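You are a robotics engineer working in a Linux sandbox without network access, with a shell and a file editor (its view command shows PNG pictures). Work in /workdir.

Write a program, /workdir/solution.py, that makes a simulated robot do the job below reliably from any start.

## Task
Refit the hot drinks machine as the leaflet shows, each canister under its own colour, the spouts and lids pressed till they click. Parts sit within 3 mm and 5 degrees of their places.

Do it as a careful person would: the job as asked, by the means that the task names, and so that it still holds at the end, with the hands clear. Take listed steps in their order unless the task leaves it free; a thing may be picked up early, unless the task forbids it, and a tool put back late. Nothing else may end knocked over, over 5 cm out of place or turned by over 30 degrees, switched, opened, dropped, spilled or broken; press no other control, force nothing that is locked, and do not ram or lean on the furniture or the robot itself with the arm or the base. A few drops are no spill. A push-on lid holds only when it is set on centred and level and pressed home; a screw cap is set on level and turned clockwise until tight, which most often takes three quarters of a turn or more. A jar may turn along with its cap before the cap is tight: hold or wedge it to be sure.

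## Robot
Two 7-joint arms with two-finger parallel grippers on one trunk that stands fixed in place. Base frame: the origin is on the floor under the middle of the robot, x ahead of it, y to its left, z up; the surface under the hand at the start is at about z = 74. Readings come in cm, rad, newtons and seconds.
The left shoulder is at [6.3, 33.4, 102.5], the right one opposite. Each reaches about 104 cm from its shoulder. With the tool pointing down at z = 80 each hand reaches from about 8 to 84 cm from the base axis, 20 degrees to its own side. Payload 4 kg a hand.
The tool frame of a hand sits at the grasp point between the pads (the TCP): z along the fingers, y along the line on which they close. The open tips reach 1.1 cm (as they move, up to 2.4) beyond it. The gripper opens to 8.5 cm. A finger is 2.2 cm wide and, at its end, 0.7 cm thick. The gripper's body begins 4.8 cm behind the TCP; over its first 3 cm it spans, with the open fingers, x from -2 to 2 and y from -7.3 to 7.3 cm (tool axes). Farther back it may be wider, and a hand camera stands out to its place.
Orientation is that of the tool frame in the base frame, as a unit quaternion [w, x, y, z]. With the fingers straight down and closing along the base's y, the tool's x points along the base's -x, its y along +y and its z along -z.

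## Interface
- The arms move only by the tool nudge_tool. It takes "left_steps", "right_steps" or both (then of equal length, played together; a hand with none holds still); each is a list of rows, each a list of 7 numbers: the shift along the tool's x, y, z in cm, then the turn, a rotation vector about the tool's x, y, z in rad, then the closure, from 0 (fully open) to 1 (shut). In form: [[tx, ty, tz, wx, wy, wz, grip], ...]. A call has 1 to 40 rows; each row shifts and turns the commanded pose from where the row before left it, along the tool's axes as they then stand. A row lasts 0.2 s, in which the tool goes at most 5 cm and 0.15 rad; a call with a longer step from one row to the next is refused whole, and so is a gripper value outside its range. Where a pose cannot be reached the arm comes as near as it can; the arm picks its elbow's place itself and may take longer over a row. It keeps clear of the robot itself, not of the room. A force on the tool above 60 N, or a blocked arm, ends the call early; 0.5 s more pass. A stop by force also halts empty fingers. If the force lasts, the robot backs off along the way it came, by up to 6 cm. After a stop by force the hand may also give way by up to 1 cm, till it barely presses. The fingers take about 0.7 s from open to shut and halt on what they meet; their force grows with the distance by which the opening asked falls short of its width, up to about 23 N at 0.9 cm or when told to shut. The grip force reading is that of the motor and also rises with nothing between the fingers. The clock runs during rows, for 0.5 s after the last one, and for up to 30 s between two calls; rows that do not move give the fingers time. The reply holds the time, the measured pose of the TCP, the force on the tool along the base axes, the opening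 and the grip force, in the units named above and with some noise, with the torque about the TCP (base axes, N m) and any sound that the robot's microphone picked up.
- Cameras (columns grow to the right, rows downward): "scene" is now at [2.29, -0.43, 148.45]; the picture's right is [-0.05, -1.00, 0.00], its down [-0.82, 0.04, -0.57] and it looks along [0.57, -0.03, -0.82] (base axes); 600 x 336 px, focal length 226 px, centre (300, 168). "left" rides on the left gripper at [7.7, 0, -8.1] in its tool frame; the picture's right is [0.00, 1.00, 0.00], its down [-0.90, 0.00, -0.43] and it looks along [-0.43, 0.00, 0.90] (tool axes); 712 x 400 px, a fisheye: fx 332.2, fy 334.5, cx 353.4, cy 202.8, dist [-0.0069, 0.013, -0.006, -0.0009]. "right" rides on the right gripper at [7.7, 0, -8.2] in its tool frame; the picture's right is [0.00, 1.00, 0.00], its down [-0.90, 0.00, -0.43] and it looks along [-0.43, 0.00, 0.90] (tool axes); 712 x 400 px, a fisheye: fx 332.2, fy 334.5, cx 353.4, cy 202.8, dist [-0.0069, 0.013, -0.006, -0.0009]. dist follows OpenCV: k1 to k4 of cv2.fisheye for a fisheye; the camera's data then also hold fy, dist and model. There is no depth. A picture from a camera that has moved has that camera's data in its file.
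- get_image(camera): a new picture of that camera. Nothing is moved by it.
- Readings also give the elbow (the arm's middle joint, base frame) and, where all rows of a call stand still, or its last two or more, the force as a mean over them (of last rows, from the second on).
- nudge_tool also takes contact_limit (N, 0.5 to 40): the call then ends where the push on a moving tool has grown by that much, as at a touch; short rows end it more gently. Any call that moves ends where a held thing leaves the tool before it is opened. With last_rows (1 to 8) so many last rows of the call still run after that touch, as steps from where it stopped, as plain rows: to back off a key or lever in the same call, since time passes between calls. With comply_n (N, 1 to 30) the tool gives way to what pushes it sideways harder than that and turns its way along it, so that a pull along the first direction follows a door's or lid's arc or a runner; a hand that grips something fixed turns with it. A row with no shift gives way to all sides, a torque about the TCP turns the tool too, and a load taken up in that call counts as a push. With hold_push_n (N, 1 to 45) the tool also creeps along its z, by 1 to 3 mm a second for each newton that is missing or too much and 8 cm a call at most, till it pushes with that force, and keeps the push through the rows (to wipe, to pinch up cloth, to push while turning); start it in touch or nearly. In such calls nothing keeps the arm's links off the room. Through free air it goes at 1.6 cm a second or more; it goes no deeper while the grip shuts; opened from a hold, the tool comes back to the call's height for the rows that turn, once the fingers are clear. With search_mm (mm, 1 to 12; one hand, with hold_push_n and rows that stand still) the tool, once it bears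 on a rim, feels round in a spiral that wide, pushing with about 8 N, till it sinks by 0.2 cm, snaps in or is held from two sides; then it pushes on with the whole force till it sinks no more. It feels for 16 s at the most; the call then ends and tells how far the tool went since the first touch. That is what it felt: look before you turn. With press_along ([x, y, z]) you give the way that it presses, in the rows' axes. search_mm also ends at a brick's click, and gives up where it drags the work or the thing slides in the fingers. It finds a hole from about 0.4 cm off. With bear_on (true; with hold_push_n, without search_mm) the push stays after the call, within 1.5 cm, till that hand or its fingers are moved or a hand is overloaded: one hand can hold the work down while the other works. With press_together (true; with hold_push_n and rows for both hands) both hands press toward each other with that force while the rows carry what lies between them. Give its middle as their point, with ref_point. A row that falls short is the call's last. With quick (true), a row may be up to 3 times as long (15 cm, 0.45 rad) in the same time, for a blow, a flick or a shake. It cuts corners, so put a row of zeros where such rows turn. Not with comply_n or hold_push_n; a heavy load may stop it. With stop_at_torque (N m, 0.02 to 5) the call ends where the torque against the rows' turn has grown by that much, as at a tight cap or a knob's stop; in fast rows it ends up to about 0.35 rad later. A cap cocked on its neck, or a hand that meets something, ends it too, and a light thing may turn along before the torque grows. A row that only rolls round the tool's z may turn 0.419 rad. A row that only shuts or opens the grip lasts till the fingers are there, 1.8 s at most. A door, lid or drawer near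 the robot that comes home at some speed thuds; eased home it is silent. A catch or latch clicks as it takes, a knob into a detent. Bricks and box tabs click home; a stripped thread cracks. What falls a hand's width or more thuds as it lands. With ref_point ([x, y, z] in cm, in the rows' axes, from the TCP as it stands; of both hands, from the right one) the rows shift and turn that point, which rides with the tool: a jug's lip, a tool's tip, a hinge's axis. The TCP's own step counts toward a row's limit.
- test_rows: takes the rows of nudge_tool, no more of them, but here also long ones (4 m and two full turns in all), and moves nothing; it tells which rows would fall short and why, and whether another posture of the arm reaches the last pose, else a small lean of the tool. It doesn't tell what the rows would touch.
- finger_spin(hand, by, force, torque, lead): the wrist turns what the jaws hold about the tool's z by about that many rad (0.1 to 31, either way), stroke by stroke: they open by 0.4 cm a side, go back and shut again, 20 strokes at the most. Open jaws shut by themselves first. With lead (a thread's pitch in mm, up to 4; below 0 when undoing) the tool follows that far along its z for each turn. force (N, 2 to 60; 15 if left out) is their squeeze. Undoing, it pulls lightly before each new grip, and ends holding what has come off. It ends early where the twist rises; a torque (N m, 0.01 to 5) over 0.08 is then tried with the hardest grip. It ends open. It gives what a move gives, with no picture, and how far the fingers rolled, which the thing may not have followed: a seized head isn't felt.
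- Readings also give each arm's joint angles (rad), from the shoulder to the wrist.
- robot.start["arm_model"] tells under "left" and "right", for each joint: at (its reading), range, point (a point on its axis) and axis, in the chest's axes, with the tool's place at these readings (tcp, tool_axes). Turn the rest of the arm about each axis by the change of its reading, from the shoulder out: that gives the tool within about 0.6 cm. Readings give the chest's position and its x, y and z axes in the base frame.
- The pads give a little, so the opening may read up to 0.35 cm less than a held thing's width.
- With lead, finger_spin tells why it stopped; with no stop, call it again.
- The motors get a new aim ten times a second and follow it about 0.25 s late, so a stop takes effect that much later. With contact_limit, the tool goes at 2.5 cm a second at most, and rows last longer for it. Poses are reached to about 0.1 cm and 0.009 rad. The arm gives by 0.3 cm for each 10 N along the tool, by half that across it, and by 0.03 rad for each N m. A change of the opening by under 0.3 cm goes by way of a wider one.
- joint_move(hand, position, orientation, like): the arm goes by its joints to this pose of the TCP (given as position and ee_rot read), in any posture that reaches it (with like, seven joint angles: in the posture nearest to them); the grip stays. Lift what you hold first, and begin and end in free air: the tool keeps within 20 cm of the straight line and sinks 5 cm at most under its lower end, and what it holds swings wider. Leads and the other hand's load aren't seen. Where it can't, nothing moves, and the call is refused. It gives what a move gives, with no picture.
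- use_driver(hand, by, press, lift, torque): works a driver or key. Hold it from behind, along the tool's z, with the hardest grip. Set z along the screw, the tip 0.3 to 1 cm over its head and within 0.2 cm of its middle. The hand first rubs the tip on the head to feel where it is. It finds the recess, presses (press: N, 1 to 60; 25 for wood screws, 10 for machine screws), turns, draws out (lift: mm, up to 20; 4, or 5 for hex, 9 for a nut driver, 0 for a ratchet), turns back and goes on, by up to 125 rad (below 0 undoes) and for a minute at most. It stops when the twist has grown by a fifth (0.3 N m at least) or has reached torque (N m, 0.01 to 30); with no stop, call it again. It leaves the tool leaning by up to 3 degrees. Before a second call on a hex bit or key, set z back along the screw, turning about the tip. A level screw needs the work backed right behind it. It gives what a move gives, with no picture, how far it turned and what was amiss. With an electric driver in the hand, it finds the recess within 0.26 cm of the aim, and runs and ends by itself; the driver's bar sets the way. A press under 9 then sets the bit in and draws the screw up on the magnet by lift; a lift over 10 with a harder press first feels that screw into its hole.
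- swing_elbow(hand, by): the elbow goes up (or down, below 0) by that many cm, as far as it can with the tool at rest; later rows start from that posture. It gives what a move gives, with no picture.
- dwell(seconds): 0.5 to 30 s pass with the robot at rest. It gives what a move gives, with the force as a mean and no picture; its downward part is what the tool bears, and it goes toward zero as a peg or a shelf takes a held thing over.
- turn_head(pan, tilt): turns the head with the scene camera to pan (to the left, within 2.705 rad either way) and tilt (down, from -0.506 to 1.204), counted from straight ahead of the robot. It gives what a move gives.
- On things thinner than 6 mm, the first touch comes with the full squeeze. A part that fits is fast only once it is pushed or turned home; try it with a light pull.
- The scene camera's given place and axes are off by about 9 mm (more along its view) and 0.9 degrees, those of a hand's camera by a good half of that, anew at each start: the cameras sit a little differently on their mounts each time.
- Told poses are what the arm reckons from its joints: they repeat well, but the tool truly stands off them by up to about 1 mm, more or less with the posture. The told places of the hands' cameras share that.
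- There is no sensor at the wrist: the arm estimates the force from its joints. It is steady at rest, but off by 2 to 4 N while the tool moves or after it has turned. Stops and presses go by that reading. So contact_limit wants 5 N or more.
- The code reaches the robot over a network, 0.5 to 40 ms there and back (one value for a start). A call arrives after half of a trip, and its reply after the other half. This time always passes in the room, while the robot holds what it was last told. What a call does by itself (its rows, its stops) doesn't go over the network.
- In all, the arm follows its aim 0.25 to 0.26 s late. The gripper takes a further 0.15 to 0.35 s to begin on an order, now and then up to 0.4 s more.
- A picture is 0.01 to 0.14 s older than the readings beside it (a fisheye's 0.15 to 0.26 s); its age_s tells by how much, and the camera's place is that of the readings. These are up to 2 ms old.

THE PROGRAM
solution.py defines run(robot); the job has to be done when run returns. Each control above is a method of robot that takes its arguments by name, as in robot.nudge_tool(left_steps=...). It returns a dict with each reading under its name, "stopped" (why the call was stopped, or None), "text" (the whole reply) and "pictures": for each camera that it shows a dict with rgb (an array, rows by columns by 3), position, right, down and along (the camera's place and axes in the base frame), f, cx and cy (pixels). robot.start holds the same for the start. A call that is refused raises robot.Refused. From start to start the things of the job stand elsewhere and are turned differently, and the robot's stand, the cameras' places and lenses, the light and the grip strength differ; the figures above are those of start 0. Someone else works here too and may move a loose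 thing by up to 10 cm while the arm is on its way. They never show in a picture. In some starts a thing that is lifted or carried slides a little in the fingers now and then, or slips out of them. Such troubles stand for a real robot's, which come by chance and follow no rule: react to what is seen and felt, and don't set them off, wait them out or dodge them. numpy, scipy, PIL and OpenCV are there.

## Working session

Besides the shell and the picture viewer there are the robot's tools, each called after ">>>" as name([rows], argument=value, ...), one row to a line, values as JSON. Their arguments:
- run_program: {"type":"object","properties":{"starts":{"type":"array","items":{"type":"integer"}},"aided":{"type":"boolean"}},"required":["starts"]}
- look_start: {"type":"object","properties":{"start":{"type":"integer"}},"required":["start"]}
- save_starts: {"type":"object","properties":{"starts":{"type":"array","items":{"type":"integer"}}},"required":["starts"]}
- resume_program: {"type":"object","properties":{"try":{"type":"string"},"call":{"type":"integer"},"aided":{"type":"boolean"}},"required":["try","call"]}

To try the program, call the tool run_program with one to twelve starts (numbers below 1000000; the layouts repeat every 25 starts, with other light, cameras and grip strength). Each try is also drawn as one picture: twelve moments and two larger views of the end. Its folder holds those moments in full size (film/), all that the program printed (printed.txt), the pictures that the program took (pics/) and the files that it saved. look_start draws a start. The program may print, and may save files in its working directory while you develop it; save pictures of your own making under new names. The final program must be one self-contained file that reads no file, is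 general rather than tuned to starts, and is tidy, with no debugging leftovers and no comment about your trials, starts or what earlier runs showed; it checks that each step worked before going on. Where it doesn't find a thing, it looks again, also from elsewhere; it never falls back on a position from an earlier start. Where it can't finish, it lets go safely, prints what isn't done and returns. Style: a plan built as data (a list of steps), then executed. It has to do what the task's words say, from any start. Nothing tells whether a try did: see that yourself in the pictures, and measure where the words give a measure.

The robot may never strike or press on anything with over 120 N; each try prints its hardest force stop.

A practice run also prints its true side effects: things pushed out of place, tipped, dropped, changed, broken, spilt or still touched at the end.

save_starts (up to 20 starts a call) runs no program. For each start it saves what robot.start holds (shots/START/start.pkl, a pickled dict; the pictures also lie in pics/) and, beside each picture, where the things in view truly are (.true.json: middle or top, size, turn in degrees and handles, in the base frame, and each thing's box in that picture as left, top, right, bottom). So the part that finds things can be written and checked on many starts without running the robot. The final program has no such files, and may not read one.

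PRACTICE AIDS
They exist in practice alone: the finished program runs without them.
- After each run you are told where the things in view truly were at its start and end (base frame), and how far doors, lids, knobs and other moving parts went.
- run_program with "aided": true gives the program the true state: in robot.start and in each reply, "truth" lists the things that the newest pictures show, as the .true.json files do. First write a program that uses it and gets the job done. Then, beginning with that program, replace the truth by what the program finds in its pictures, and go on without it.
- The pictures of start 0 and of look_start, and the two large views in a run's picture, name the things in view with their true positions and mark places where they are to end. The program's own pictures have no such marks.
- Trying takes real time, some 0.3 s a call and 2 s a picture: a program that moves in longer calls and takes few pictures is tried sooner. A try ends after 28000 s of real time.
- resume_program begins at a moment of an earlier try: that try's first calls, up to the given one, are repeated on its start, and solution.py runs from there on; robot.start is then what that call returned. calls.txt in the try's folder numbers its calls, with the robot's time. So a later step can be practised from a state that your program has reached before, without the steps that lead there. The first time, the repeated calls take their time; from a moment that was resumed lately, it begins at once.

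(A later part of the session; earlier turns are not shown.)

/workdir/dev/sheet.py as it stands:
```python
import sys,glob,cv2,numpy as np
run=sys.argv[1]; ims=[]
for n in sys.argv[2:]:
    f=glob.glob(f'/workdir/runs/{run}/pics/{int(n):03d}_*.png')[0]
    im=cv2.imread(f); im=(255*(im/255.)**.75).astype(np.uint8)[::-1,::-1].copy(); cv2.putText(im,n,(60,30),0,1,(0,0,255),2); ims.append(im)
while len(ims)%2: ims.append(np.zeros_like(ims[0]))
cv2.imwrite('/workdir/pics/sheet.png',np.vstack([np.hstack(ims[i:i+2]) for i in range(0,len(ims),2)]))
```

>>> run_program(starts=[212,213,214,215,216,217,218,219,220,221,222,224], aided=false)

```text
start 212: the program ran to its end; ended at 1076 s after 411 calls; force stops 0; side effects: tm chute0 on the floor; picture: runs/023_start212/film.png
truly, at the start (base frame, cm): mixing funnel middle [56.3, -25.5, 76.2], turned -89.0 degrees; steam trap middle [48.7, -27.8, 74.9], turned -98.0 degrees; tea canister middle [71.5, 13.3, 79.2], turned -83.0 degrees; powder chute middle [39.3, 16.6, 76.2], turned -95.0 degrees; mixing funnel middle [57.1, -37.0, 76.2], turned -18.0 degrees; steam trap middle [45.6, -45.9, 74.9], turned -12.0 degrees; coffee canister middle [79.3, 23.5, 79.2], turned -88.0 degrees; powder chute middle [45.5, 29.0, 76.2], turned 66.0 degrees; drip tray middle [38.1, -29.7, 75.3], turned -91.0 degrees; drip grille middle [36.4, -2.5, 75.0], turned -86.0 degrees; whipper spout middle [61.4, -16.7, 76.3], turned 170.0 degrees; canister lid middle [51.8, 9.3, 75.2], turned 85.0 degrees; whipper spout middle [59.1, -44.7, 76.3], turned 19.0 degrees; canister lid middle [59.5, 25.9, 75.2], turned -56.0 degrees
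truly, at the end (base frame, cm): mixing funnel middle [51.8, -0.6, 89.6], turned -74.0 degrees; steam trap middle [51.8, -9.3, 92.1], turned -82.0 degrees; tea canister middle [60.6, -0.6, 98.8], turned -90.0 degrees; powder chute middle [2.7, 36.7, 1.6], turned 132.0 degrees; mixing funnel middle [51.8, -9.4, 89.6], turned 13.0 degrees; steam trap middle [51.7, -0.7, 92.1], turned -25.0 degrees; coffee canister middle [60.6, -9.3, 98.8], turned -90.0 degrees; powder chute middle [52.9, -0.7, 94.5], turned -91.0 degrees; drip tray middle [49.7, -5.0, 76.5], turned 90.0 degrees; drip grille middle [49.8, -5.0, 78.1], turned -90.0 degrees; canister lid middle [51.8, 9.3, 75.2], turned 85.0 degrees; whipper spout middle [51.8, -0.6, 85.9], turned 4.0 degrees; canister lid middle [59.5, 25.9, 75.2], turned -56.0 degrees; peanut bar middle [41.5, -63.5, 74.8], turned 5.0 degrees; snack box left front ear middle [38.1, -81.5, 74.1], turned to -0.0 degrees (shut 90.0, open 0.0); snack box left inner wall middle [48.0, -73.3, 74.1], turned to 0.0 degrees (shut 90.0, open 0.0)
truly, parts that move: snack box left front ear turns from 90 (shut) to 0 (open) degrees: -0 at the start, -0 to -0 on the way, -0 at the end; snack box left inner wall turns from 90 (shut) to 0 (open) degrees: 0 at the start, 0 to 0 on the way, 0 at the end
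spout: no free way for the left hand
chute: the chute isn't in the fingers as it should be
giving up: the chute is nowhere to be seen
not done: the chute at (0, -4.4, 18.3) in the machine's frame
not done: the lid at (10.15, 4.4, 29.5) in the machine's frame
not done: the lid at (10.15, -4.4, 29.5) in the machine's frame

start 213: the program ran to its end; ended at 828 s after 361 calls; force stops 0; side effects: none; picture: runs/023_start213/film.png
truly, at the start (base frame, cm): mixing funnel middle [59.5, -10.8, 76.2], turned 171.0 degrees; steam trap middle [48.9, -11.2, 74.9], turned -87.0 degrees; tea canister middle [69.8, 19.3, 79.2], turned 101.0 degrees; powder chute middle [44.9, 25.2, 76.2], turned 107.0 degrees; mixing funnel middle [56.2, -25.2, 76.2], turned 171.0 degrees; steam trap middle [47.9, -19.1, 74.9], turned -170.0 degrees; coffee canister middle [64.5, 34.6, 79.2], turned -126.0 degrees; powder chute middle [52.8, 38.4, 76.2], turned -160.0 degrees; drip tray middle [37.7, -27.5, 75.3], turned -86.0 degrees; drip grille middle [39.1, 3.5, 75.0], turned -92.0 degrees; whipper spout middle [70.6, -8.9, 76.9], turned -96.0 degrees; canister lid middle [55.0, 21.5, 75.2], turned 172.0 degrees; whipper spout middle [39.7, -12.4, 76.3], turned 17.0 degrees; canister lid middle [44.2, 36.5, 75.2], turned 19.0 degrees
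truly, at the end (base frame, cm): mixing funnel middle [51.8, 0.6, 89.6], turned 80.0 degrees; steam trap middle [51.8, 0.6, 92.1], turned -132.0 degrees; tea canister middle [60.6, 9.4, 98.8], turned -90.0 degrees; powder chute middle [52.9, 9.4, 94.5], turned -90.0 degrees; mixing funnel middle [51.8, 9.4, 89.6], turned -175.0 degrees; steam trap middle [51.8, 9.5, 92.1], turned -140.0 degrees; coffee canister middle [60.6, 0.6, 98.8], turned -90.0 degrees; powder chute middle [52.9, 0.6, 94.5], turned -90.0 degrees; drip tray middle [49.7, 4.9, 76.5], turned 90.0 degrees; drip grille middle [49.8, 5.0, 78.1], turned -90.0 degrees; canister lid middle [61.9, 9.4, 104.8], turned -90.0 degrees; canister lid middle [61.9, 0.6, 104.8], turned -90.0 degrees; snack box left front ear middle [38.1, -71.5, 74.1], turned to -0.0 degrees (shut 90.0, open 0.0); peanut bar middle [41.5, -53.5, 74.8], turned 5.0 degrees; snack box left wall top middle [48.0, -67.0, 74.1], turned to 0.0 degrees (shut 90.0, open 0.0); snack box left inner wall middle [48.0, -63.3, 74.1], turned to 0.0 degrees (shut 90.0, open 0.0)
truly, parts that move: snack box left front ear turns from 90 (shut) to 0 (open) degrees: -0 at the start, -0 to -0 on the way, -0 at the end; snack box left wall top turns from 90 (shut) to 0 (open) degrees: 0 at the start, 0 to 0 on the way, 0 at the end; snack box left inner wall turns from 90 (shut) to 0 (open) degrees: 0 at the start, 0 to 0 on the way, 0 at the end
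grille: the grille has been moved

start 214: the program ran to its end; ended at 851 s after 382 calls; force stops 0; side effects: none; picture: runs/023_start214/film.png
truly, at the start (base frame, cm): mixing funnel middle [60.3, -20.8, 76.2], turned -85.0 degrees; steam trap middle [46.7, -37.9, 74.9], turned -28.0 degrees; tea canister middle [72.3, 17.8, 79.2], turned 105.0 degrees; powder chute middle [47.5, 12.7, 76.2], turned -96.0 degrees; mixing funnel middle [62.6, -33.1, 76.2], turned -76.0 degrees; steam trap middle [52.5, -25.4, 74.9], turned -87.0 degrees; coffee canister middle [67.6, 27.0, 79.2], turned -90.0 degrees; powder chute middle [40.7, 18.9, 76.2], turned -109.0 degrees; drip tray middle [42.8, -19.5, 75.3], turned -84.0 degrees; drip grille middle [44.6, -0.1, 75.0], turned -87.0 degrees; whipper spout middle [72.4, -31.8, 76.3], turned 41.0 degrees; canister lid middle [62.0, 34.8, 75.2], turned 88.0 degrees; whipper spout middle [72.9, -20.0, 76.7], turned 21.0 degrees; canister lid middle [53.0, 24.1, 75.2], turned 25.0 degrees
truly, at the end (base frame, cm): mixing funnel middle [56.8, 4.4, 89.6], turned -70.0 degrees; steam trap middle [56.9, -4.3, 92.1], turned -43.0 degrees; tea canister middle [65.5, 4.4, 98.8], turned -90.0 degrees; powder chute middle [58.0, 4.5, 94.5], turned -90.0 degrees; mixing funnel middle [56.9, -4.4, 89.6], turned -46.0 degrees; steam trap middle [56.8, 4.5, 92.1], turned -72.0 degrees; coffee canister middle [65.6, -4.4, 98.8], turned -90.0 degrees; powder chute middle [58.1, -4.3, 94.5], turned -90.0 degrees; drip tray middle [54.7, 0.1, 76.5], turned 90.0 degrees; drip grille middle [54.8, 0.0, 78.1], turned -90.0 degrees; canister lid middle [66.9, 4.4, 104.8], turned -90.0 degrees; canister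 lid middle [66.9, -4.4, 104.8], turned 90.0 degrees; snack box left front ear middle [43.1, -76.5, 74.1], turned to -0.0 degrees (shut 90.0, open 0.0); peanut bar middle [46.5, -58.5, 74.8], turned 5.0 degrees; snack box left inner wall middle [53.0, -68.3, 74.1], turned to 0.0 degrees (shut 90.0, open 0.0); snack box left wall top middle [53.0, -72.0, 74.1], turned to 0.0 degrees (shut 90.0, open 0.0)
truly, parts that move: snack box left front ear turns from 90 (shut) to 0 (open) degrees: -0 at the start, -0 to -0 on the way, -0 at the end; snack box left inner wall turns from 90 (shut) to 0 (open) degrees: 0 at the start, 0 to 0 on the way, 0 at the end; snack box left wall top turns from 90 (shut) to 0 (open) degrees: 0 at the start, 0 to 0 on the way, 0 at the end
coffee canister: no free way for the left hand

start 215: the program ran to its end; ended at 859 s after 379 calls; force stops 0; side effects: none; picture: runs/023_start215/film.png
truly, at the start (base frame, cm): mixing funnel middle [62.0, -18.7, 76.2], turned -88.0 degrees; steam trap middle [54.4, -22.4, 74.9], turned 93.0 degrees; tea canister middle [64.5, 13.9, 79.2], turned 83.0 degrees; powder chute middle [41.1, 15.6, 76.2], turned 50.0 degrees; mixing funnel middle [62.0, -26.7, 76.2], turned -87.0 degrees; steam trap middle [53.9, -38.3, 74.9], turned 155.0 degrees; coffee canister middle [80.4, 25.0, 79.2], turned 118.0 degrees; powder chute middle [60.2, 20.9, 76.2], turned -92.0 degrees; drip tray middle [42.5, -25.1, 75.3], turned -89.0 degrees; drip grille middle [42.5, -2.9, 75.0], turned -85.0 degrees; whipper spout middle [75.1, -24.2, 76.3], turned -116.0 degrees; canister lid middle [65.1, 31.9, 75.2], turned -11.0 degrees; whipper spout middle [62.3, -36.6, 76.3], turned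 143.0 degrees; canister lid middle [42.9, 26.5, 75.2], turned -24.0 degrees
truly, at the end (base frame, cm): mixing funnel middle [56.8, -4.3, 89.6], turned -58.0 degrees; steam trap middle [56.8, 4.3, 92.1], turned 107.0 degrees; tea canister middle [65.6, 4.4, 98.8], turned -90.0 degrees; powder chute middle [58.1, 4.3, 94.5], turned -90.0 degrees; mixing funnel middle [56.8, 4.4, 89.6], turned -117.0 degrees; steam trap middle [56.8, -4.3, 92.1], turned 126.0 degrees; coffee canister middle [65.6, -4.3, 98.8], turned -90.0 degrees; powder chute middle [58.0, -4.4, 94.5], turned -90.0 degrees; drip tray middle [54.7, 0.0, 76.5], turned 90.0 degrees; drip grille middle [54.8, 0.1, 78.1], turned -90.0 degrees; canister lid middle [66.9, -4.3, 104.8], turned -90.0 degrees; canister lid middle [66.9, 4.4, 104.8], turned -90.0 degrees; snack box left front ear middle [43.1, -76.5, 74.1], turned to -0.0 degrees (shut 90.0, open 0.0); peanut bar middle [46.5, -58.5, 74.8], turned 5.0 degrees; snack box left inner wall middle [53.0, -68.3, 74.1], turned to 0.0 degrees (shut 90.0, open 0.0); snack box left wall top middle [53.0, -72.0, 74.1], turned to 0.0 degrees (shut 90.0, open 0.0)
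truly, parts that move: snack box left front ear turns from 90 (shut) to 0 (open) degrees: -0 at the start, -0 to -0 on the way, -0 at the end; snack box left inner wall turns from 90 (shut) to 0 (open) degrees: 0 at the start, 0 to 0 on the way, 0 at the end; snack box left wall top turns from 90 (shut) to 0 (open) degrees: 0 at the start, 0 to 0 on the way, 0 at the end

start 216: the program ran to its end; ended at 827 s after 395 calls; force stops 0; side effects: none; picture: runs/023_start216/film.png
truly, at the start (base frame, cm): mixing funnel middle [52.7, -23.8, 76.2], turned -72.0 degrees; steam trap middle [39.1, -23.3, 74.9], turned 1.0 degrees; tea canister middle [81.9, 10.0, 79.2], turned -68.0 degrees; powder chute middle [33.5, 15.6, 76.2], turned 170.0 degrees; mixing funnel middle [50.4, -44.1, 76.2], turned 114.0 degrees; steam trap middle [49.4, -32.9, 74.9], turned -96.0 degrees; coffee canister middle [60.1, 25.9, 79.2], turned 175.0 degrees; powder chute middle [38.5, 31.7, 76.2], turned -91.0 degrees; drip tray middle [39.0, -40.4, 75.3], turned -89.0 degrees; drip grille middle [39.1, -6.6, 75.0], turned 85.0 degrees; whipper spout middle [67.8, -40.3, 76.3], turned 79.0 degrees; canister lid middle [58.3, 13.1, 75.2], turned 89.0 degrees; whipper spout middle [58.3, -38.5, 76.3], turned -163.0 degrees; canister lid middle [42.4, 14.1, 75.2], turned 4.0 degrees
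truly, at the end (base frame, cm): steam trap middle [51.8, -0.6, 92.1], turned 16.0 degrees; tea canister middle [60.7, -0.6, 98.8], turned -90.0 degrees; powder chute middle [53.0, -0.6, 94.5], turned -90.0 degrees; mixing funnel middle [51.8, -9.4, 89.6], turned 99.0 degrees; steam trap middle [51.8, -9.4, 92.1], turned -126.0 degrees; coffee canister middle [60.6, -9.4, 98.8], turned -90.0 degrees; powder chute middle [53.0, -9.5, 94.5], turned -90.0 degrees; drip tray middle [49.7, -5.1, 76.5], turned 90.0 degrees; drip grille middle [49.8, -5.2, 78.1], turned 90.0 degrees; canister lid middle [62.0, -0.6, 104.8], turned 91.0 degrees; canister lid middle [61.9, -9.4, 104.8], turned 90.0 degrees; peanut bar middle [41.5, -63.5, 74.8], turned 5.0 degrees; snack box left front ear middle [38.1, -81.5, 74.1], turned to -0.0 degrees (shut 90.0, open 0.0); snack box left inner wall middle [48.0, -73.3, 74.1], turned to 0.0 degrees (shut 90.0, open 0.0); idli middle [51.2, 61.3, 75.5], turned -90.0 degrees; snack box left wall top middle [48.0, -77.0, 74.1], turned to 0.0 degrees (shut 90.0, open 0.0)
truly, parts that move: snack box left front ear turns from 90 (shut) to 0 (open) degrees: -0 at the start, -0 to -0 on the way, -0 at the end; snack box left inner wall turns from 90 (shut) to 0 (open) degrees: 0 at the start, 0 to 0 on the way, 0 at the end; snack box left wall top turns from 90 (shut) to 0 (open) degrees: 0 at the start, 0 to 0 on the way, 0 at the end
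grille: stopped in row 8 (left hand): the held thing left the tool; the commanded pose is now the measured one

start 217: the program ran to its end; ended at 880 s after 397 calls; force stops 0; side effects: none; picture: runs/023_start217/film.png
truly, at the start (base frame, cm): mixing funnel middle [53.1, -2.8, 76.2], turned -155.0 degrees; steam trap middle [43.7, -11.6, 74.9], turned -88.0 degrees; tea canister middle [58.9, 23.7, 79.2], turned -91.0 degrees; powder chute middle [38.7, 32.4, 76.2], turned -34.0 degrees; mixing funnel middle [32.4, -13.8, 76.2], turned 178.0 degrees; steam trap middle [63.1, -26.5, 74.9], turned 149.0 degrees; coffee canister middle [75.2, 32.5, 79.2], turned 69.0 degrees; powder chute middle [48.1, 32.5, 76.2], turned -40.0 degrees; drip tray middle [39.8, -27.3, 75.3], turned -163.0 degrees; drip grille middle [31.8, 11.8, 75.0], turned -89.0 degrees; whipper spout middle [31.7, -0.5, 76.3], turned 50.0 degrees; canister lid middle [33.5, 24.1, 75.2], turned -89.0 degrees; whipper spout middle [63.1, -11.1, 75.6], turned -175.0 degrees; canister lid middle [60.6, 43.2, 75.2], turned 105.0 degrees
truly, at the end (base frame, cm): steam trap middle [46.7, 14.4, 92.1], turned -86.0 degrees; tea canister middle [55.6, 14.3, 98.8], turned -90.0 degrees; powder chute middle [48.0, 5.6, 94.5], turned -90.0 degrees; mixing funnel middle [46.8, 14.4, 89.6], turned 178.0 degrees; steam trap middle [46.8, 5.6, 92.1], turned 180.0 degrees; coffee canister middle [55.6, 5.5, 98.8], turned -90.0 degrees; powder chute middle [47.9, 14.4, 94.5], turned -90.0 degrees; drip tray middle [44.7, 10.0, 76.5], turned -90.0 degrees; drip grille middle [44.8, 10.1, 78.1], turned -90.0 degrees; canister lid middle [57.0, 5.5, 104.8], turned 89.0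 degrees; canister lid middle [56.9, 14.3, 104.8], turned -90.0 degrees; snack box left front ear middle [33.1, -66.5, 74.1], turned to -0.0 degrees (shut 90.0, open 0.0); snack box front wall middle [33.0, -80.0, 74.1], turned to 0.0 degrees (shut 90.0, open 0.0); snack box left outer wall middle [43.0, -65.7, 74.1], turned to 0.0 degrees (shut 90.0, open 0.0); snack box left wall top middle [43.0, -62.0, 74.1], turned to 0.0 degrees (shut 90.0, open 0.0); idli middle [46.2, 68.5, 75.5], turned -90.0 degrees
truly, parts that move: snack box left front ear turns from 90 (shut) to 0 (open) degrees: -0 at the start, -0 to -0 on the way, -0 at the end; snack box front wall turns from 90 (shut) to 0 (open) degrees: 0 at the start, 0 to 0 on the way, 0 at the end; snack box left outer wall turns from 90 (shut) to 0 (open) degrees: 0 at the start, 0 to 0 on the way, 0 at the end; snack box left wall top turns from 90 (shut) to 0 (open) degrees: 0 at the start, 0 to 0 on the way, 0 at the end
steam trap: the steam trap has been moved

start 218: the program ran to its end; ended at 1041 s after 439 calls; force stops 0; side effects: none; picture: runs/023_start218/film.png
truly, at the start (base frame, cm): mixing funnel middle [62.4, 5.6, 76.2], turned -99.0 degrees; steam trap middle [53.1, 6.8, 74.9], turned 124.0 degrees; tea canister middle [83.9, 37.6, 79.2], turned 41.0 degrees; powder chute middle [43.4, 42.9, 76.2], turned -85.0 degrees; mixing funnel middle [70.8, -19.3, 76.2], turned 151.0 degrees; steam trap middle [55.7, -13.4, 74.9], turned -47.0 degrees; coffee canister middle [68.5, 37.3, 79.2], turned 66.0 degrees; powder chute middle [57.3, 46.6, 76.2], turned 98.0 degrees; drip tray middle [42.1, -5.4, 75.3], turned -84.0 degrees; drip grille middle [43.7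, 25.2, 75.0], turned -81.0 degrees; whipper spout middle [79.3, 8.2, 76.3], turned 141.0 degrees; canister lid middle [53.8, 37.9, 75.2], turned -88.0 degrees; whipper spout middle [63.4, -2.5, 76.3], turned -100.0 degrees; canister lid middle [56.6, 55.8, 75.2], turned -78.0 degrees
truly, at the end (base frame, cm): mixing funnel middle [56.8, 24.4, 89.6], turned -164.0 degrees; steam trap middle [56.7, 15.6, 92.1], turned 76.0 degrees; tea canister middle [65.5, 24.3, 98.8], turned -90.0 degrees; powder chute middle [57.8, 15.6, 94.5], turned -86.0 degrees; mixing funnel middle [56.7, 15.6, 89.6], turned -179.0 degrees; steam trap middle [56.7, 24.4, 92.1], turned -33.0 degrees; coffee canister middle [65.6, 15.7, 98.8], turned -90.0 degrees; powder chute middle [57.8, 24.4, 94.5], turned -92.0 degrees; drip tray middle [54.7, 19.9, 76.5], turned 90.0 degrees; drip grille middle [54.8, 19.8, 78.1], turned -90.0 degrees; canister lid middle [66.9, 15.7, 104.8], turned 89.0 degrees; canister lid middle [66.9, 24.3, 104.8], turned -90.0 degrees; snack box front wall middle [43.0, -70.0, 74.1], turned to 0.0 degrees (shut 90.0, open 0.0); snack box left front ear middle [43.1, -56.5, 74.1], turned to -0.0 degrees (shut 90.0, open 0.0); snack box right front ear middle [43.1, -83.5, 74.1], turned to -0.0 degrees (shut 90.0, open 0.0); snack box middle [53.0, -70.0, 74.1], turned -90.0 degrees
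truly, parts that move: snack box front wall turns from 90 (shut) to 0 (open) degrees: 0 at the start, 0 to 0 on the way, 0 at the end; snack box left front ear turns from 90 (shut) to 0 (open) degrees: -0 at the start, -0 to -0 on the way, -0 at the end; snack box left outer wall turns from 90 (shut) to 0 (open) degrees: 0 at the start, 0 to 0 on the way, 0 at the end; snack box right front ear turns from 90 (shut) to 0 (open) degrees: -0 at the start, -0 to -0 on the way, -0 at the end
tea canister: stopped in row 11 (left hand): the held thing left the tool; the commanded pose is now the measured one

start 219: the program ran to its end; ended at 1008 s after 421 calls; force stops 0; side effects: none; picture: runs/023_start219/film.png
truly, at the start (base frame, cm): mixing funnel middle [48.0, 0.1, 76.2], turned -89.0 degrees; steam trap middle [52.7, -18.0, 74.9], turned -90.0 degrees; tea canister middle [76.8, 15.2, 79.2], turned -91.0 degrees; powder chute middle [44.7, 10.1, 76.2], turned 168.0 degrees; mixing funnel middle [55.0, -40.8, 76.2], turned -153.0 degrees; steam trap middle [54.7, -27.4, 74.9], turned -42.0 degrees; coffee canister middle [69.0, 31.4, 79.2], turned -54.0 degrees; powder chute middle [62.5, 16.8, 76.2], turned 4.0 degrees; drip tray middle [42.8, -27.8, 75.3], turned -81.0 degrees; drip grille middle [39.7, -4.4, 75.0], turned -89.0 degrees; whipper spout middle [54.9, -11.7, 76.3], turned -165.0 degrees; canister lid middle [49.5, 20.2, 75.2], turned -65.0 degrees; whipper spout middle [60.8, -15.1, 76.3], turned -114.0 degrees; canister lid middle [54.7, 31.6, 75.2], turned 110.0 degrees
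truly, at the end (base frame, cm): mixing funnel middle [56.8, -4.4, 89.6], turned -75.0 degrees; steam trap middle [56.8, -4.4, 92.1], turned -135.0 degrees; tea canister middle [65.6, 4.3, 98.8], turned -90.0 degrees; powder chute middle [57.9, 4.4, 94.5], turned -90.0 degrees; mixing funnel middle [56.8, 4.4, 89.6], turned -169.0 degrees; steam trap middle [56.8, 4.5, 92.1], turned -72.0 degrees; coffee canister middle [65.6, -4.4, 98.8], turned -90.0 degrees; powder chute middle [57.8, -4.4, 94.5], turned -90.0 degrees; drip tray middle [54.7, 0.0, 76.5], turned 90.0 degrees; drip grille middle [54.8, 0.1, 78.1], turned -90.0 degrees; canister lid middle [66.9, 4.4, 104.8], turned -90.0 degrees; canister lid middle [66.9, -4.4, 104.8], turned 90.0 degrees; snack box left front ear middle [43.1, -76.5, 74.1], turned to -0.0 degrees (shut 90.0, open 0.0); peanut bar middle [46.5, -58.5, 74.8], turned 5.0 degrees; snack box left inner wall middle [53.0, -68.3, 74.1], turned to 0.0 degrees (shut 90.0, open 0.0); snack box left wall top middle [53.0, -72.0, 74.1], turned to 0.0 degrees (shut 90.0, open 0.0)
truly, parts that move: snack box left front ear turns from 90 (shut) to 0 (open) degrees: -0 at the start, -0 to -0 on the way, -0 at the end; snack box left inner wall turns from 90 (shut) to 0 (open) degrees: 0 at the start, 0 to 0 on the way, 0 at the end; snack box left wall top turns from 90 (shut) to 0 (open) degrees: 0 at the start, 0 to 0 on the way, 0 at the end

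start 220: the program ran to its end; ended at 962 s after 411 calls; force stops 0; side effects: none; picture: runs/023_start220/film.png
truly, at the start (base frame, cm): mixing funnel middle [57.1, -42.9, 76.2], turned -141.0 degrees; steam trap middle [46.7, -45.4, 74.9], turned -82.0 degrees; tea canister middle [62.7, -6.8, 79.2], turned -88.0 degrees; powder chute middle [50.1, -13.2, 76.2], turned -84.0 degrees; mixing funnel middle [56.5, -52.0, 76.2], turned -90.0 degrees; steam trap middle [47.1, -53.3, 74.9], turned -180.0 degrees; coffee canister middle [80.7, -8.0, 79.2], turned 169.0 degrees; powder chute middle [39.8, -0.1, 76.2], turned 114.0 degrees; drip tray middle [37.8, -52.6, 75.3], turned -88.0 degrees; drip grille middle [38.3, -28.3, 75.0], turned -89.0 degrees; whipper spout middle [51.9, -61.2, 76.3], turned -99.0 degrees; canister lid middle [63.9, 5.5, 75.2], turned -61.0 degrees; whipper spout middle [58.0, -61.1, 76.3], turned -176.0 degrees; canister lid middle [48.0, -1.9, 75.2], turned 3.0 degrees
truly, at the end (base frame, cm): mixing funnel middle [51.9, -29.3, 89.6], turned -6.0 degrees; steam trap middle [51.9, -29.3, 92.1], turned -68.0 degrees; tea canister middle [60.7, -20.6, 98.8], turned -90.0 degrees; powder chute middle [52.9, -29.3, 94.5], turned -90.0 degrees; mixing funnel middle [51.9, -20.6, 89.6], turned 77.0 degrees; steam trap middle [51.8, -20.6, 92.1], turned 166.0 degrees; coffee canister middle [60.7, -29.3, 98.8], turned -90.0 degrees; powder chute middle [53.0, -20.6, 94.5], turned -90.0 degrees; drip tray middle [49.7, -24.9, 76.5], turned -90.0 degrees; drip grille middle [49.8, -25.0, 78.1], turned -90.0 degrees; whipper spout middle [51.8, -20.6, 85.9], turned -99.0 degrees; canister lid middle [62.1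, -29.3, 104.8], turned -90.0 degrees; whipper spout middle [51.8, -29.4, 85.9], turned 15.0 degrees; canister lid middle [62.0, -20.6, 104.8], turned -90.0 degrees; peanut bar middle [41.5, -83.5, 74.8], turned 5.0 degrees
spout: the spout has been moved

start 221: the program ran to its end; ended at 832 s after 367 calls; force stops 0; side effects: none; picture: runs/023_start221/film.png
truly, at the start (base frame, cm): mixing funnel middle [55.3, -17.7, 76.2], turned -180.0 degrees; steam trap middle [47.9, -17.5, 74.9], turned -88.0 degrees; tea canister middle [66.2, 16.5, 79.2], turned -28.0 degrees; powder chute middle [35.1, 33.7, 76.2], turned -19.0 degrees; mixing funnel middle [55.8, -35.3, 76.2], turned -3.0 degrees; steam trap middle [50.9, -26.0, 74.9], turned -96.0 degrees; coffee canister middle [62.0, 33.6, 79.2], turned -101.0 degrees; powder chute middle [49.9, 32.4, 76.2], turned -40.0 degrees; drip tray middle [39.2, -29.1, 75.3], turned 91.0 degrees; drip grille middle [38.9, -3.3, 75.0], turned -83.0 degrees; whipper spout middle [70.4, -34.4, 76.3], turned 125.0 degrees; canister lid middle [42.4, 16.3, 75.2], turned -11.0 degrees; whipper spout middle [57.7, -28.0, 76.3], turned 102.0 degrees; canister lid middle [53.3, 22.1, 75.2], turned -93.0 degrees; spout holder middle [65.0, -22.5, 75.7], turned -90.0 degrees
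truly, at the end (base frame, cm): mixing funnel middle [51.8, -4.4, 89.6], turned 121.0 degrees; steam trap middle [51.8, -4.4, 92.1], turned -132.0 degrees; tea canister middle [60.6, 4.4, 98.8], turned -90.0 degrees; powder chute middle [53.0, -4.4, 94.5], turned -90.0 degrees; mixing funnel middle [51.8, 4.4, 89.6], turned -33.0 degrees; steam trap middle [51.8, 4.4, 92.1], turned -81.0 degrees; coffee canister middle [60.6, -4.4, 98.8], turned -90.0 degrees; powder chute middle [52.9, 4.5, 94.5], turned -90.0 degrees; drip tray middle [49.7, 0.1, 76.5], turned -90.0 degrees; drip grille middle [49.8, 0.0, 78.1], turned -90.0 degrees; canister lid middle [61.9, -4.4, 104.8], turned -89.0 degrees; canister lid middle [61.9, 4.4, 104.8], turned 90.0 degrees; peanut bar middle [41.5, -58.5, 74.8], turned 5.0 degrees; snack box left front ear middle [38.1, -76.5, 74.1], turned to -0.0 degrees (shut 90.0, open 0.0); snack box left inner wall middle [48.0, -68.3, 74.1], turned to 0.0 degrees (shut 90.0, open 0.0); snack box left wall top middle [48.0, -72.0, 74.1], turned to 0.0 degrees (shut 90.0, open 0.0)
truly, parts that move: snack box left front ear turns from 90 (shut) to 0 (open) degrees: -0 at the start, -0 to -0 on the way, -0 at the end; snack box left inner wall turns from 90 (shut) to 0 (open) degrees: 0 at the start, 0 to 0 on the way, 0 at the end; snack box left wall top turns from 90 (shut) to 0 (open) degrees: 0 at the start, 0 to 0 on the way, 0 at the end

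start 222: the program ran to its end; ended at 928 s after 399 calls; force stops 0; side effects: none; picture: runs/023_start222/film.png
truly, at the start (base frame, cm): mixing funnel middle [66.7, -24.7, 76.2], turned 31.0 degrees; steam trap middle [57.7, -3.0, 74.9], turned -90.0 degrees; tea canister middle [75.0, 33.3, 79.2], turned 102.0 degrees; powder chute middle [46.7, 42.0, 76.2], turned 126.0 degrees; mixing funnel middle [66.6, 1.9, 76.2], turned 133.0 degrees; steam trap middle [61.4, -13.9, 74.9], turned -26.0 degrees; coffee canister middle [72.6, 42.0, 79.2], turned -90.0 degrees; powder chute middle [73.4, 49.6, 76.2], turned 179.0 degrees; drip tray middle [48.3, -7.0, 75.3], turned -87.0 degrees; drip grille middle [49.6, 15.3, 75.0], turned -104.0 degrees; whipper spout middle [48.3, -22.1, 76.3], turned -146.0 degrees; canister lid middle [49.5, 30.8, 75.2], turned 53.0 degrees; whipper spout middle [75.5, 1.0, 75.6], turned -2.0 degrees; canister lid middle [58.3, 44.0, 75.2], turned -4.0 degrees
truly, at the end (base frame, cm): mixing funnel middle [61.8, 19.4, 89.6], turned 76.0 degrees; steam trap middle [61.8, 19.4, 92.1], turned -105.0 degrees; tea canister middle [70.6, 19.4, 98.8], turned -90.0 degrees; powder chute middle [62.9, 19.4, 94.5], turned -90.0 degrees; mixing funnel middle [61.8, 10.6, 89.6], turned 58.0 degrees; steam trap middle [61.8, 10.5, 92.1], turned -115.0 degrees; coffee canister middle [70.5, 10.6, 98.8], turned -90.0 degrees; powder chute middle [63.0, 10.5, 94.5], turned -90.0 degrees; drip tray middle [59.7, 15.0, 76.5], turned 90.0 degrees; drip grille middle [59.8, 14.9, 78.1], turned -90.0 degrees; canister lid middle [71.9, 10.6, 104.8], turned 89.0 degrees; canister lid middle [71.9, 19.4, 104.8], turned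 90.0 degrees; snack box left front ear middle [48.1, -61.5, 74.1], turned to -0.0 degrees (shut 90.0, open 0.0); snack box front wall middle [48.0, -75.0, 74.1], turned to 0.0 degrees (shut 90.0, open 0.0)
truly, parts that move: snack box left front ear turns from 90 (shut) to 0 (open) degrees: -0 at the start, -0 to -0 on the way, -0 at the end; snack box front wall turns from 90 (shut) to 0 (open) degrees: 0 at the start, 0 to 0 on the way, 0 at the end
spout: the spout has been moved

start 224: the program ran to its end; ended at 976 s after 367 calls; force stops 0; side effects: none; picture: runs/023_start224/film.png
truly, at the start (base frame, cm): mixing funnel middle [60.9, 6.3, 76.2], turned -91.0 degrees; steam trap middle [52.9, 2.6, 74.9], turned -85.0 degrees; tea canister middle [66.9, 37.0, 79.2], turned -92.0 degrees; powder chute middle [40.2, 38.4, 76.2], turned -136.0 degrees; mixing funnel middle [55.4, -6.2, 76.2], turned -98.0 degrees; steam trap middle [63.1, -15.7, 74.9], turned -18.0 degrees; coffee canister middle [83.0, 46.9, 79.2], turned 70.0 degrees; powder chute middle [62.9, 46.9, 76.2], turned -84.0 degrees; drip tray middle [42.8, -8.7, 75.3], turned -81.0 degrees; drip grille middle [42.9, 15.8, 75.0], turned -99.0 degrees; whipper spout middle [80.0, 34.1, 76.3], turned -177.0 degrees; canister lid middle [52.7, 36.1, 75.2], turned -108.0 degrees; whipper spout middle [52.3, -14.5, 76.3], turned 99.0 degrees; canister lid middle [51.5, 47.0, 75.2], turned -109.0 degrees
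truly, at the end (base frame, cm): mixing funnel middle [56.8, 15.6, 89.6], turned -151.0 degrees; steam trap middle [56.8, 24.4, 92.1], turned -99.0 degrees; tea canister middle [65.7, 24.4, 98.8], turned -90.0 degrees; powder chute middle [40.2, 38.4, 76.2], turned -136.0 degrees; mixing funnel middle [56.8, 24.5, 89.6], turned 82.0 degrees; steam trap middle [56.8, 15.6, 92.1], turned -138.0 degrees; coffee canister middle [69.3, -2.3, 78.6], turned 45.0 degrees; powder chute middle [62.9, 46.9, 76.2], turned -84.0 degrees; drip tray middle [54.7, 19.9, 76.5], turned 90.0 degrees; drip grille middle [54.8, 19.9, 78.1], turned -90.0 degrees; canister lid middle [52.7, 36.1, 75.2], turned -108.0 degrees; whipper spout middle [56.8, 24.4, 85.9], turned 114.0 degrees; canister lid middle [51.5, 47.0, 75.2], turned -109.0 degrees; snack box front wall middle [43.0, -70.0, 74.1], turned to 0.0 degrees (shut 90.0, open 0.0); snack box left front ear middle [43.1, -56.5, 74.1], turned to -0.0 degrees (shut 90.0, open 0.0); snack box right front ear middle [43.1, -83.5, 74.1], turned to -0.0 degrees (shut 90.0, open 0.0)
truly, parts that move: snack box front wall turns from 90 (shut) to 0 (open) degrees: 0 at the start, 0 to 0 on the way, 0 at the end; snack box left front ear turns from 90 (shut) to 0 (open) degrees: -0 at the start, -0 to -0 on the way, -0 at the end; snack box right front ear turns from 90 (shut) to 0 (open) degrees: -0 at the start, -0 to -0 on the way, -0 at the end
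coffee canister: stopped in row 11 (left hand): the held thing left the tool; the commanded pose is now the measured one
giving up: the coffee canister is nowhere to be seen
not done: the coffee canister at (10.15, -4.4, 19.6) in the machine's frame
not done: the chute at (0, 4.4, 18.3) in the machine's frame
not done: the chute at (0, -4.4, 18.3) in the machine's frame
not done: the lid at (10.15, 4.4, 29.5) in the machine's frame
not done: the lid at (10.15, -4.4, 29.5) in the machine's frame
```

```bash
cd /workdir; md5sum solution.py; for s in 212 224 218; do echo $s; ls runs/023_start$s/pics | grep png | sed 's/.png//; s/_left/L/; s/_right/R/' | tr '\n' ' '; echo; done
```

```text
a4b566d5284b48ce5fbbb380901712dd  solution.py
212
000L 000R 000_scene 006L 009L 013L 016L 020L 027R 031R 036R 039R 043R 050R 052R 055R 061R 063R 085L 091L 094L 096L 102L 104L 122L 131R 133R 135R 141R 143R 149R 154R 156R 158R 163R 168R 178R 180R 182R 189R 191R 197R 203R 205R 207R 211R 213R 218R 222R 224R 226R 230R 233R 237R 240R 242R 244R 249R 251R 255R 259R 262R 264R 268R 270R 274R 281L 283L 285L 289L 291L 296L 300L 302L 304L 308L 313L 315L 319L 323L 325L 327L 332L 334L 338L 345R 347R 349R 355R 362R 365R 368R 375L 379L 386R 392R 400L 404L 407L 411L 415L 419L 424L 427L 433R 437R 440R 443R 447R 451R 455R 458R 
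224
000L 000R 000_scene 006L 009L 014L 018L 021L 030R 035R 039R 043R 046R 056L 058L 061L 066L 068L 090R 096R 098R 101R 106R 108R 127R 135L 138L 140L 145L 148L 153L 159L 162L 164L 168L 170L 177L 183L 185L 187L 192L 194L 198L 203L 205L 207L 211L 213L 218L 222L 224L 227L 231L 233L 237L 241L 243L 245L 249L 251L 256L 260L 262L 264L 270L 272L 276L 281L 283L 285L 289L 294L 299L 302L 304L 306L 318L 321L 324L 330L 335L 342R 346R 352L 356L 360L 363L 368L 371L 374L 379L 385R 390R 393R 397R 401R 405R 409R 413R 
218
000L 000R 000_scene 007L 013L 018L 022L 025L 035R 040R 043R 047R 050R 060L 062L 064L 070L 072L 077L 079L 101R 107R 109R 111R 117R 119R 137R 146L 148L 150L 156L 158L 163L 171R 174R 176R 180R 186R 190R 192R 194R 201R 203R 209R 218L 220L 222L 227L 229L 233L 242R 244R 246R 250R 253R 257R 265L 267L 269L 274L 276L 280L 284L 286L 288L 293L 295L 300L 305L 307L 309L 313L 319L 322L 324L 326L 336L 339L 342L 348L 350L 352L 356L 358L 362L 367L 369L 371L 375L 380L 385L 389L 391L 393L 397L 399L 403L 407L 409L 412L 417L 419L 423L 426L 428L 430L 437L 439L 443L 447L 449L 451L 455L 457L 459L 465L 469L 471L 473L 477L 479L 484L 
```

View /workdir/runs/023_start224/film.png

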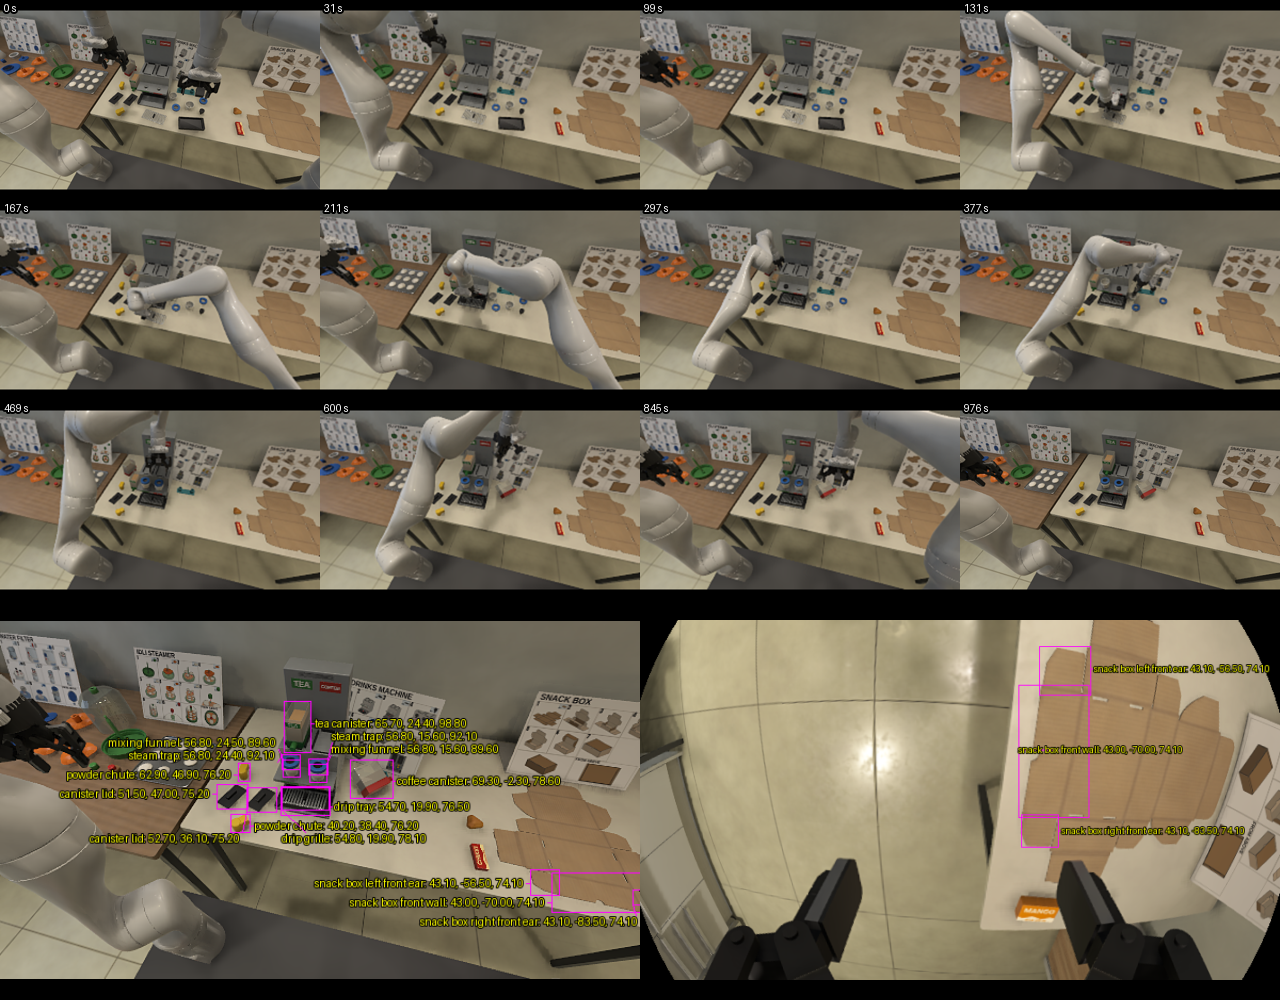

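```bash
cd /workdir; python3 dev/sheet.py 023_start224 299 306 318 321 324 385 393 401
```

```text
(no output)
```

View /workdir/pics/sheet.png

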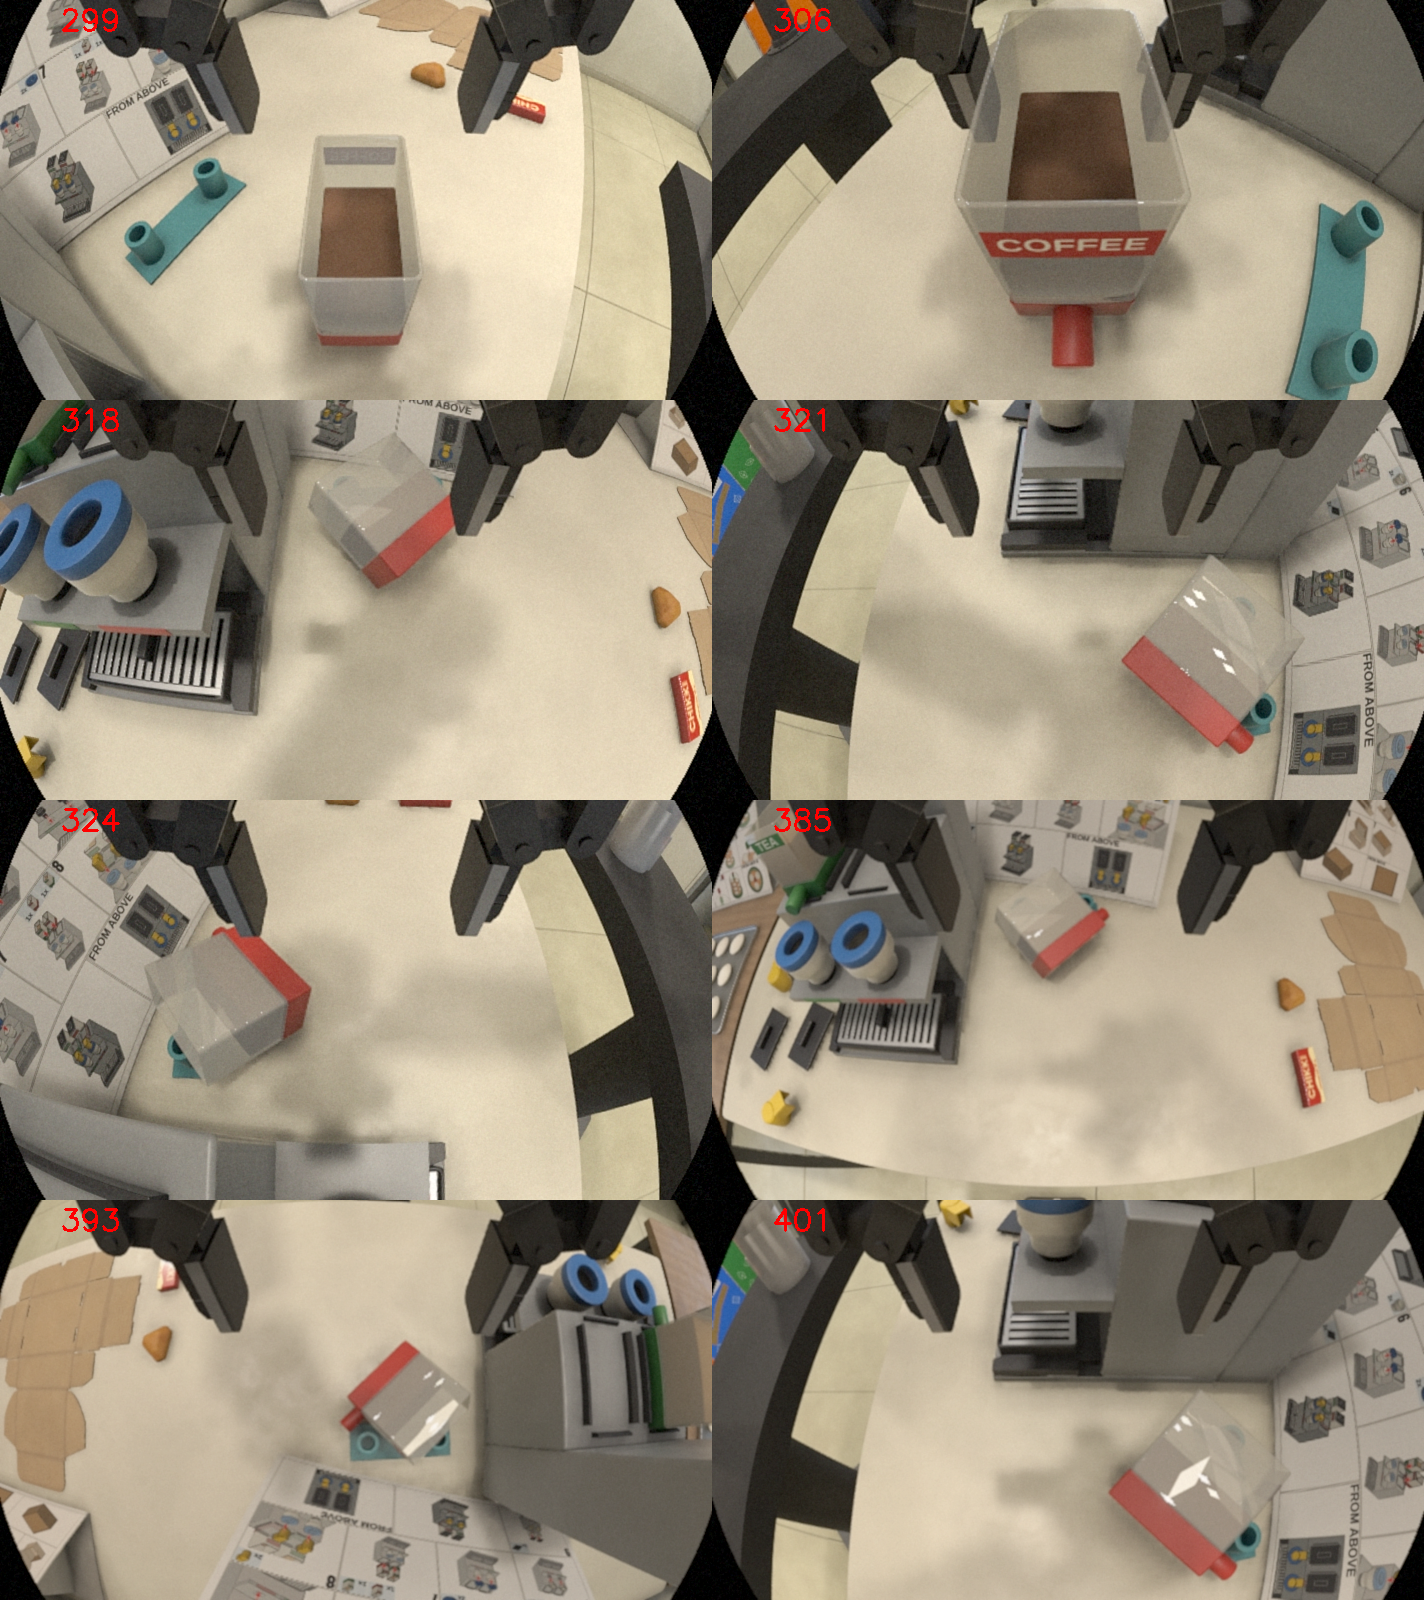

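```bash
cd /workdir; python3 dev/sheet.py 023_start212 163 168 345 349 355 362 365 368; cat runs/023_start212/pics/355_right.json; sed -n 305,330p runs/023_start212/calls.txt | tr '\n' ';'
```

```text
{"position": [44.21, -9.47, 111.96], "right": [-0.0034, 1.0, 0.0022], "down": [0.904, 0.0021, 0.4277], "along": [0.4277, 0.0034, -0.904], "f": 332.2, "cx": 353.4, "cy": 202.8, "fy": 334.5, "dist": [-0.0069, 0.013, -0.006, -0.0009], "model": "fisheye", "age_s": 0.171}305 674.5 s get_image;306 676.2 s nudge_tool;307 676.2 s get_image;308 679.6 s nudge_tool;309 681.5 s joint_move;310 681.6 s test_rows;311 685.1 s nudge_tool;312 685.1 s get_image;313 686.3 s nudge_tool;314 687.2 s nudge_tool;315 688.7 s nudge_tool;316 690.8 s nudge_tool;317 691.0 s test_rows;318 693.3 s nudge_tool;319 693.3 s get_image;320 693.5 s test_rows;321 697.4 s nudge_tool;322 697.4 s get_image;323 697.6 s test_rows;324 703.7 s nudge_tool;325 703.7 s get_image;326 720.3 s joint_move;327 720.4 s test_rows;328 724.7 s nudge_tool;329 724.9 s test_rows;330 729.6 s nudge_tool;
```

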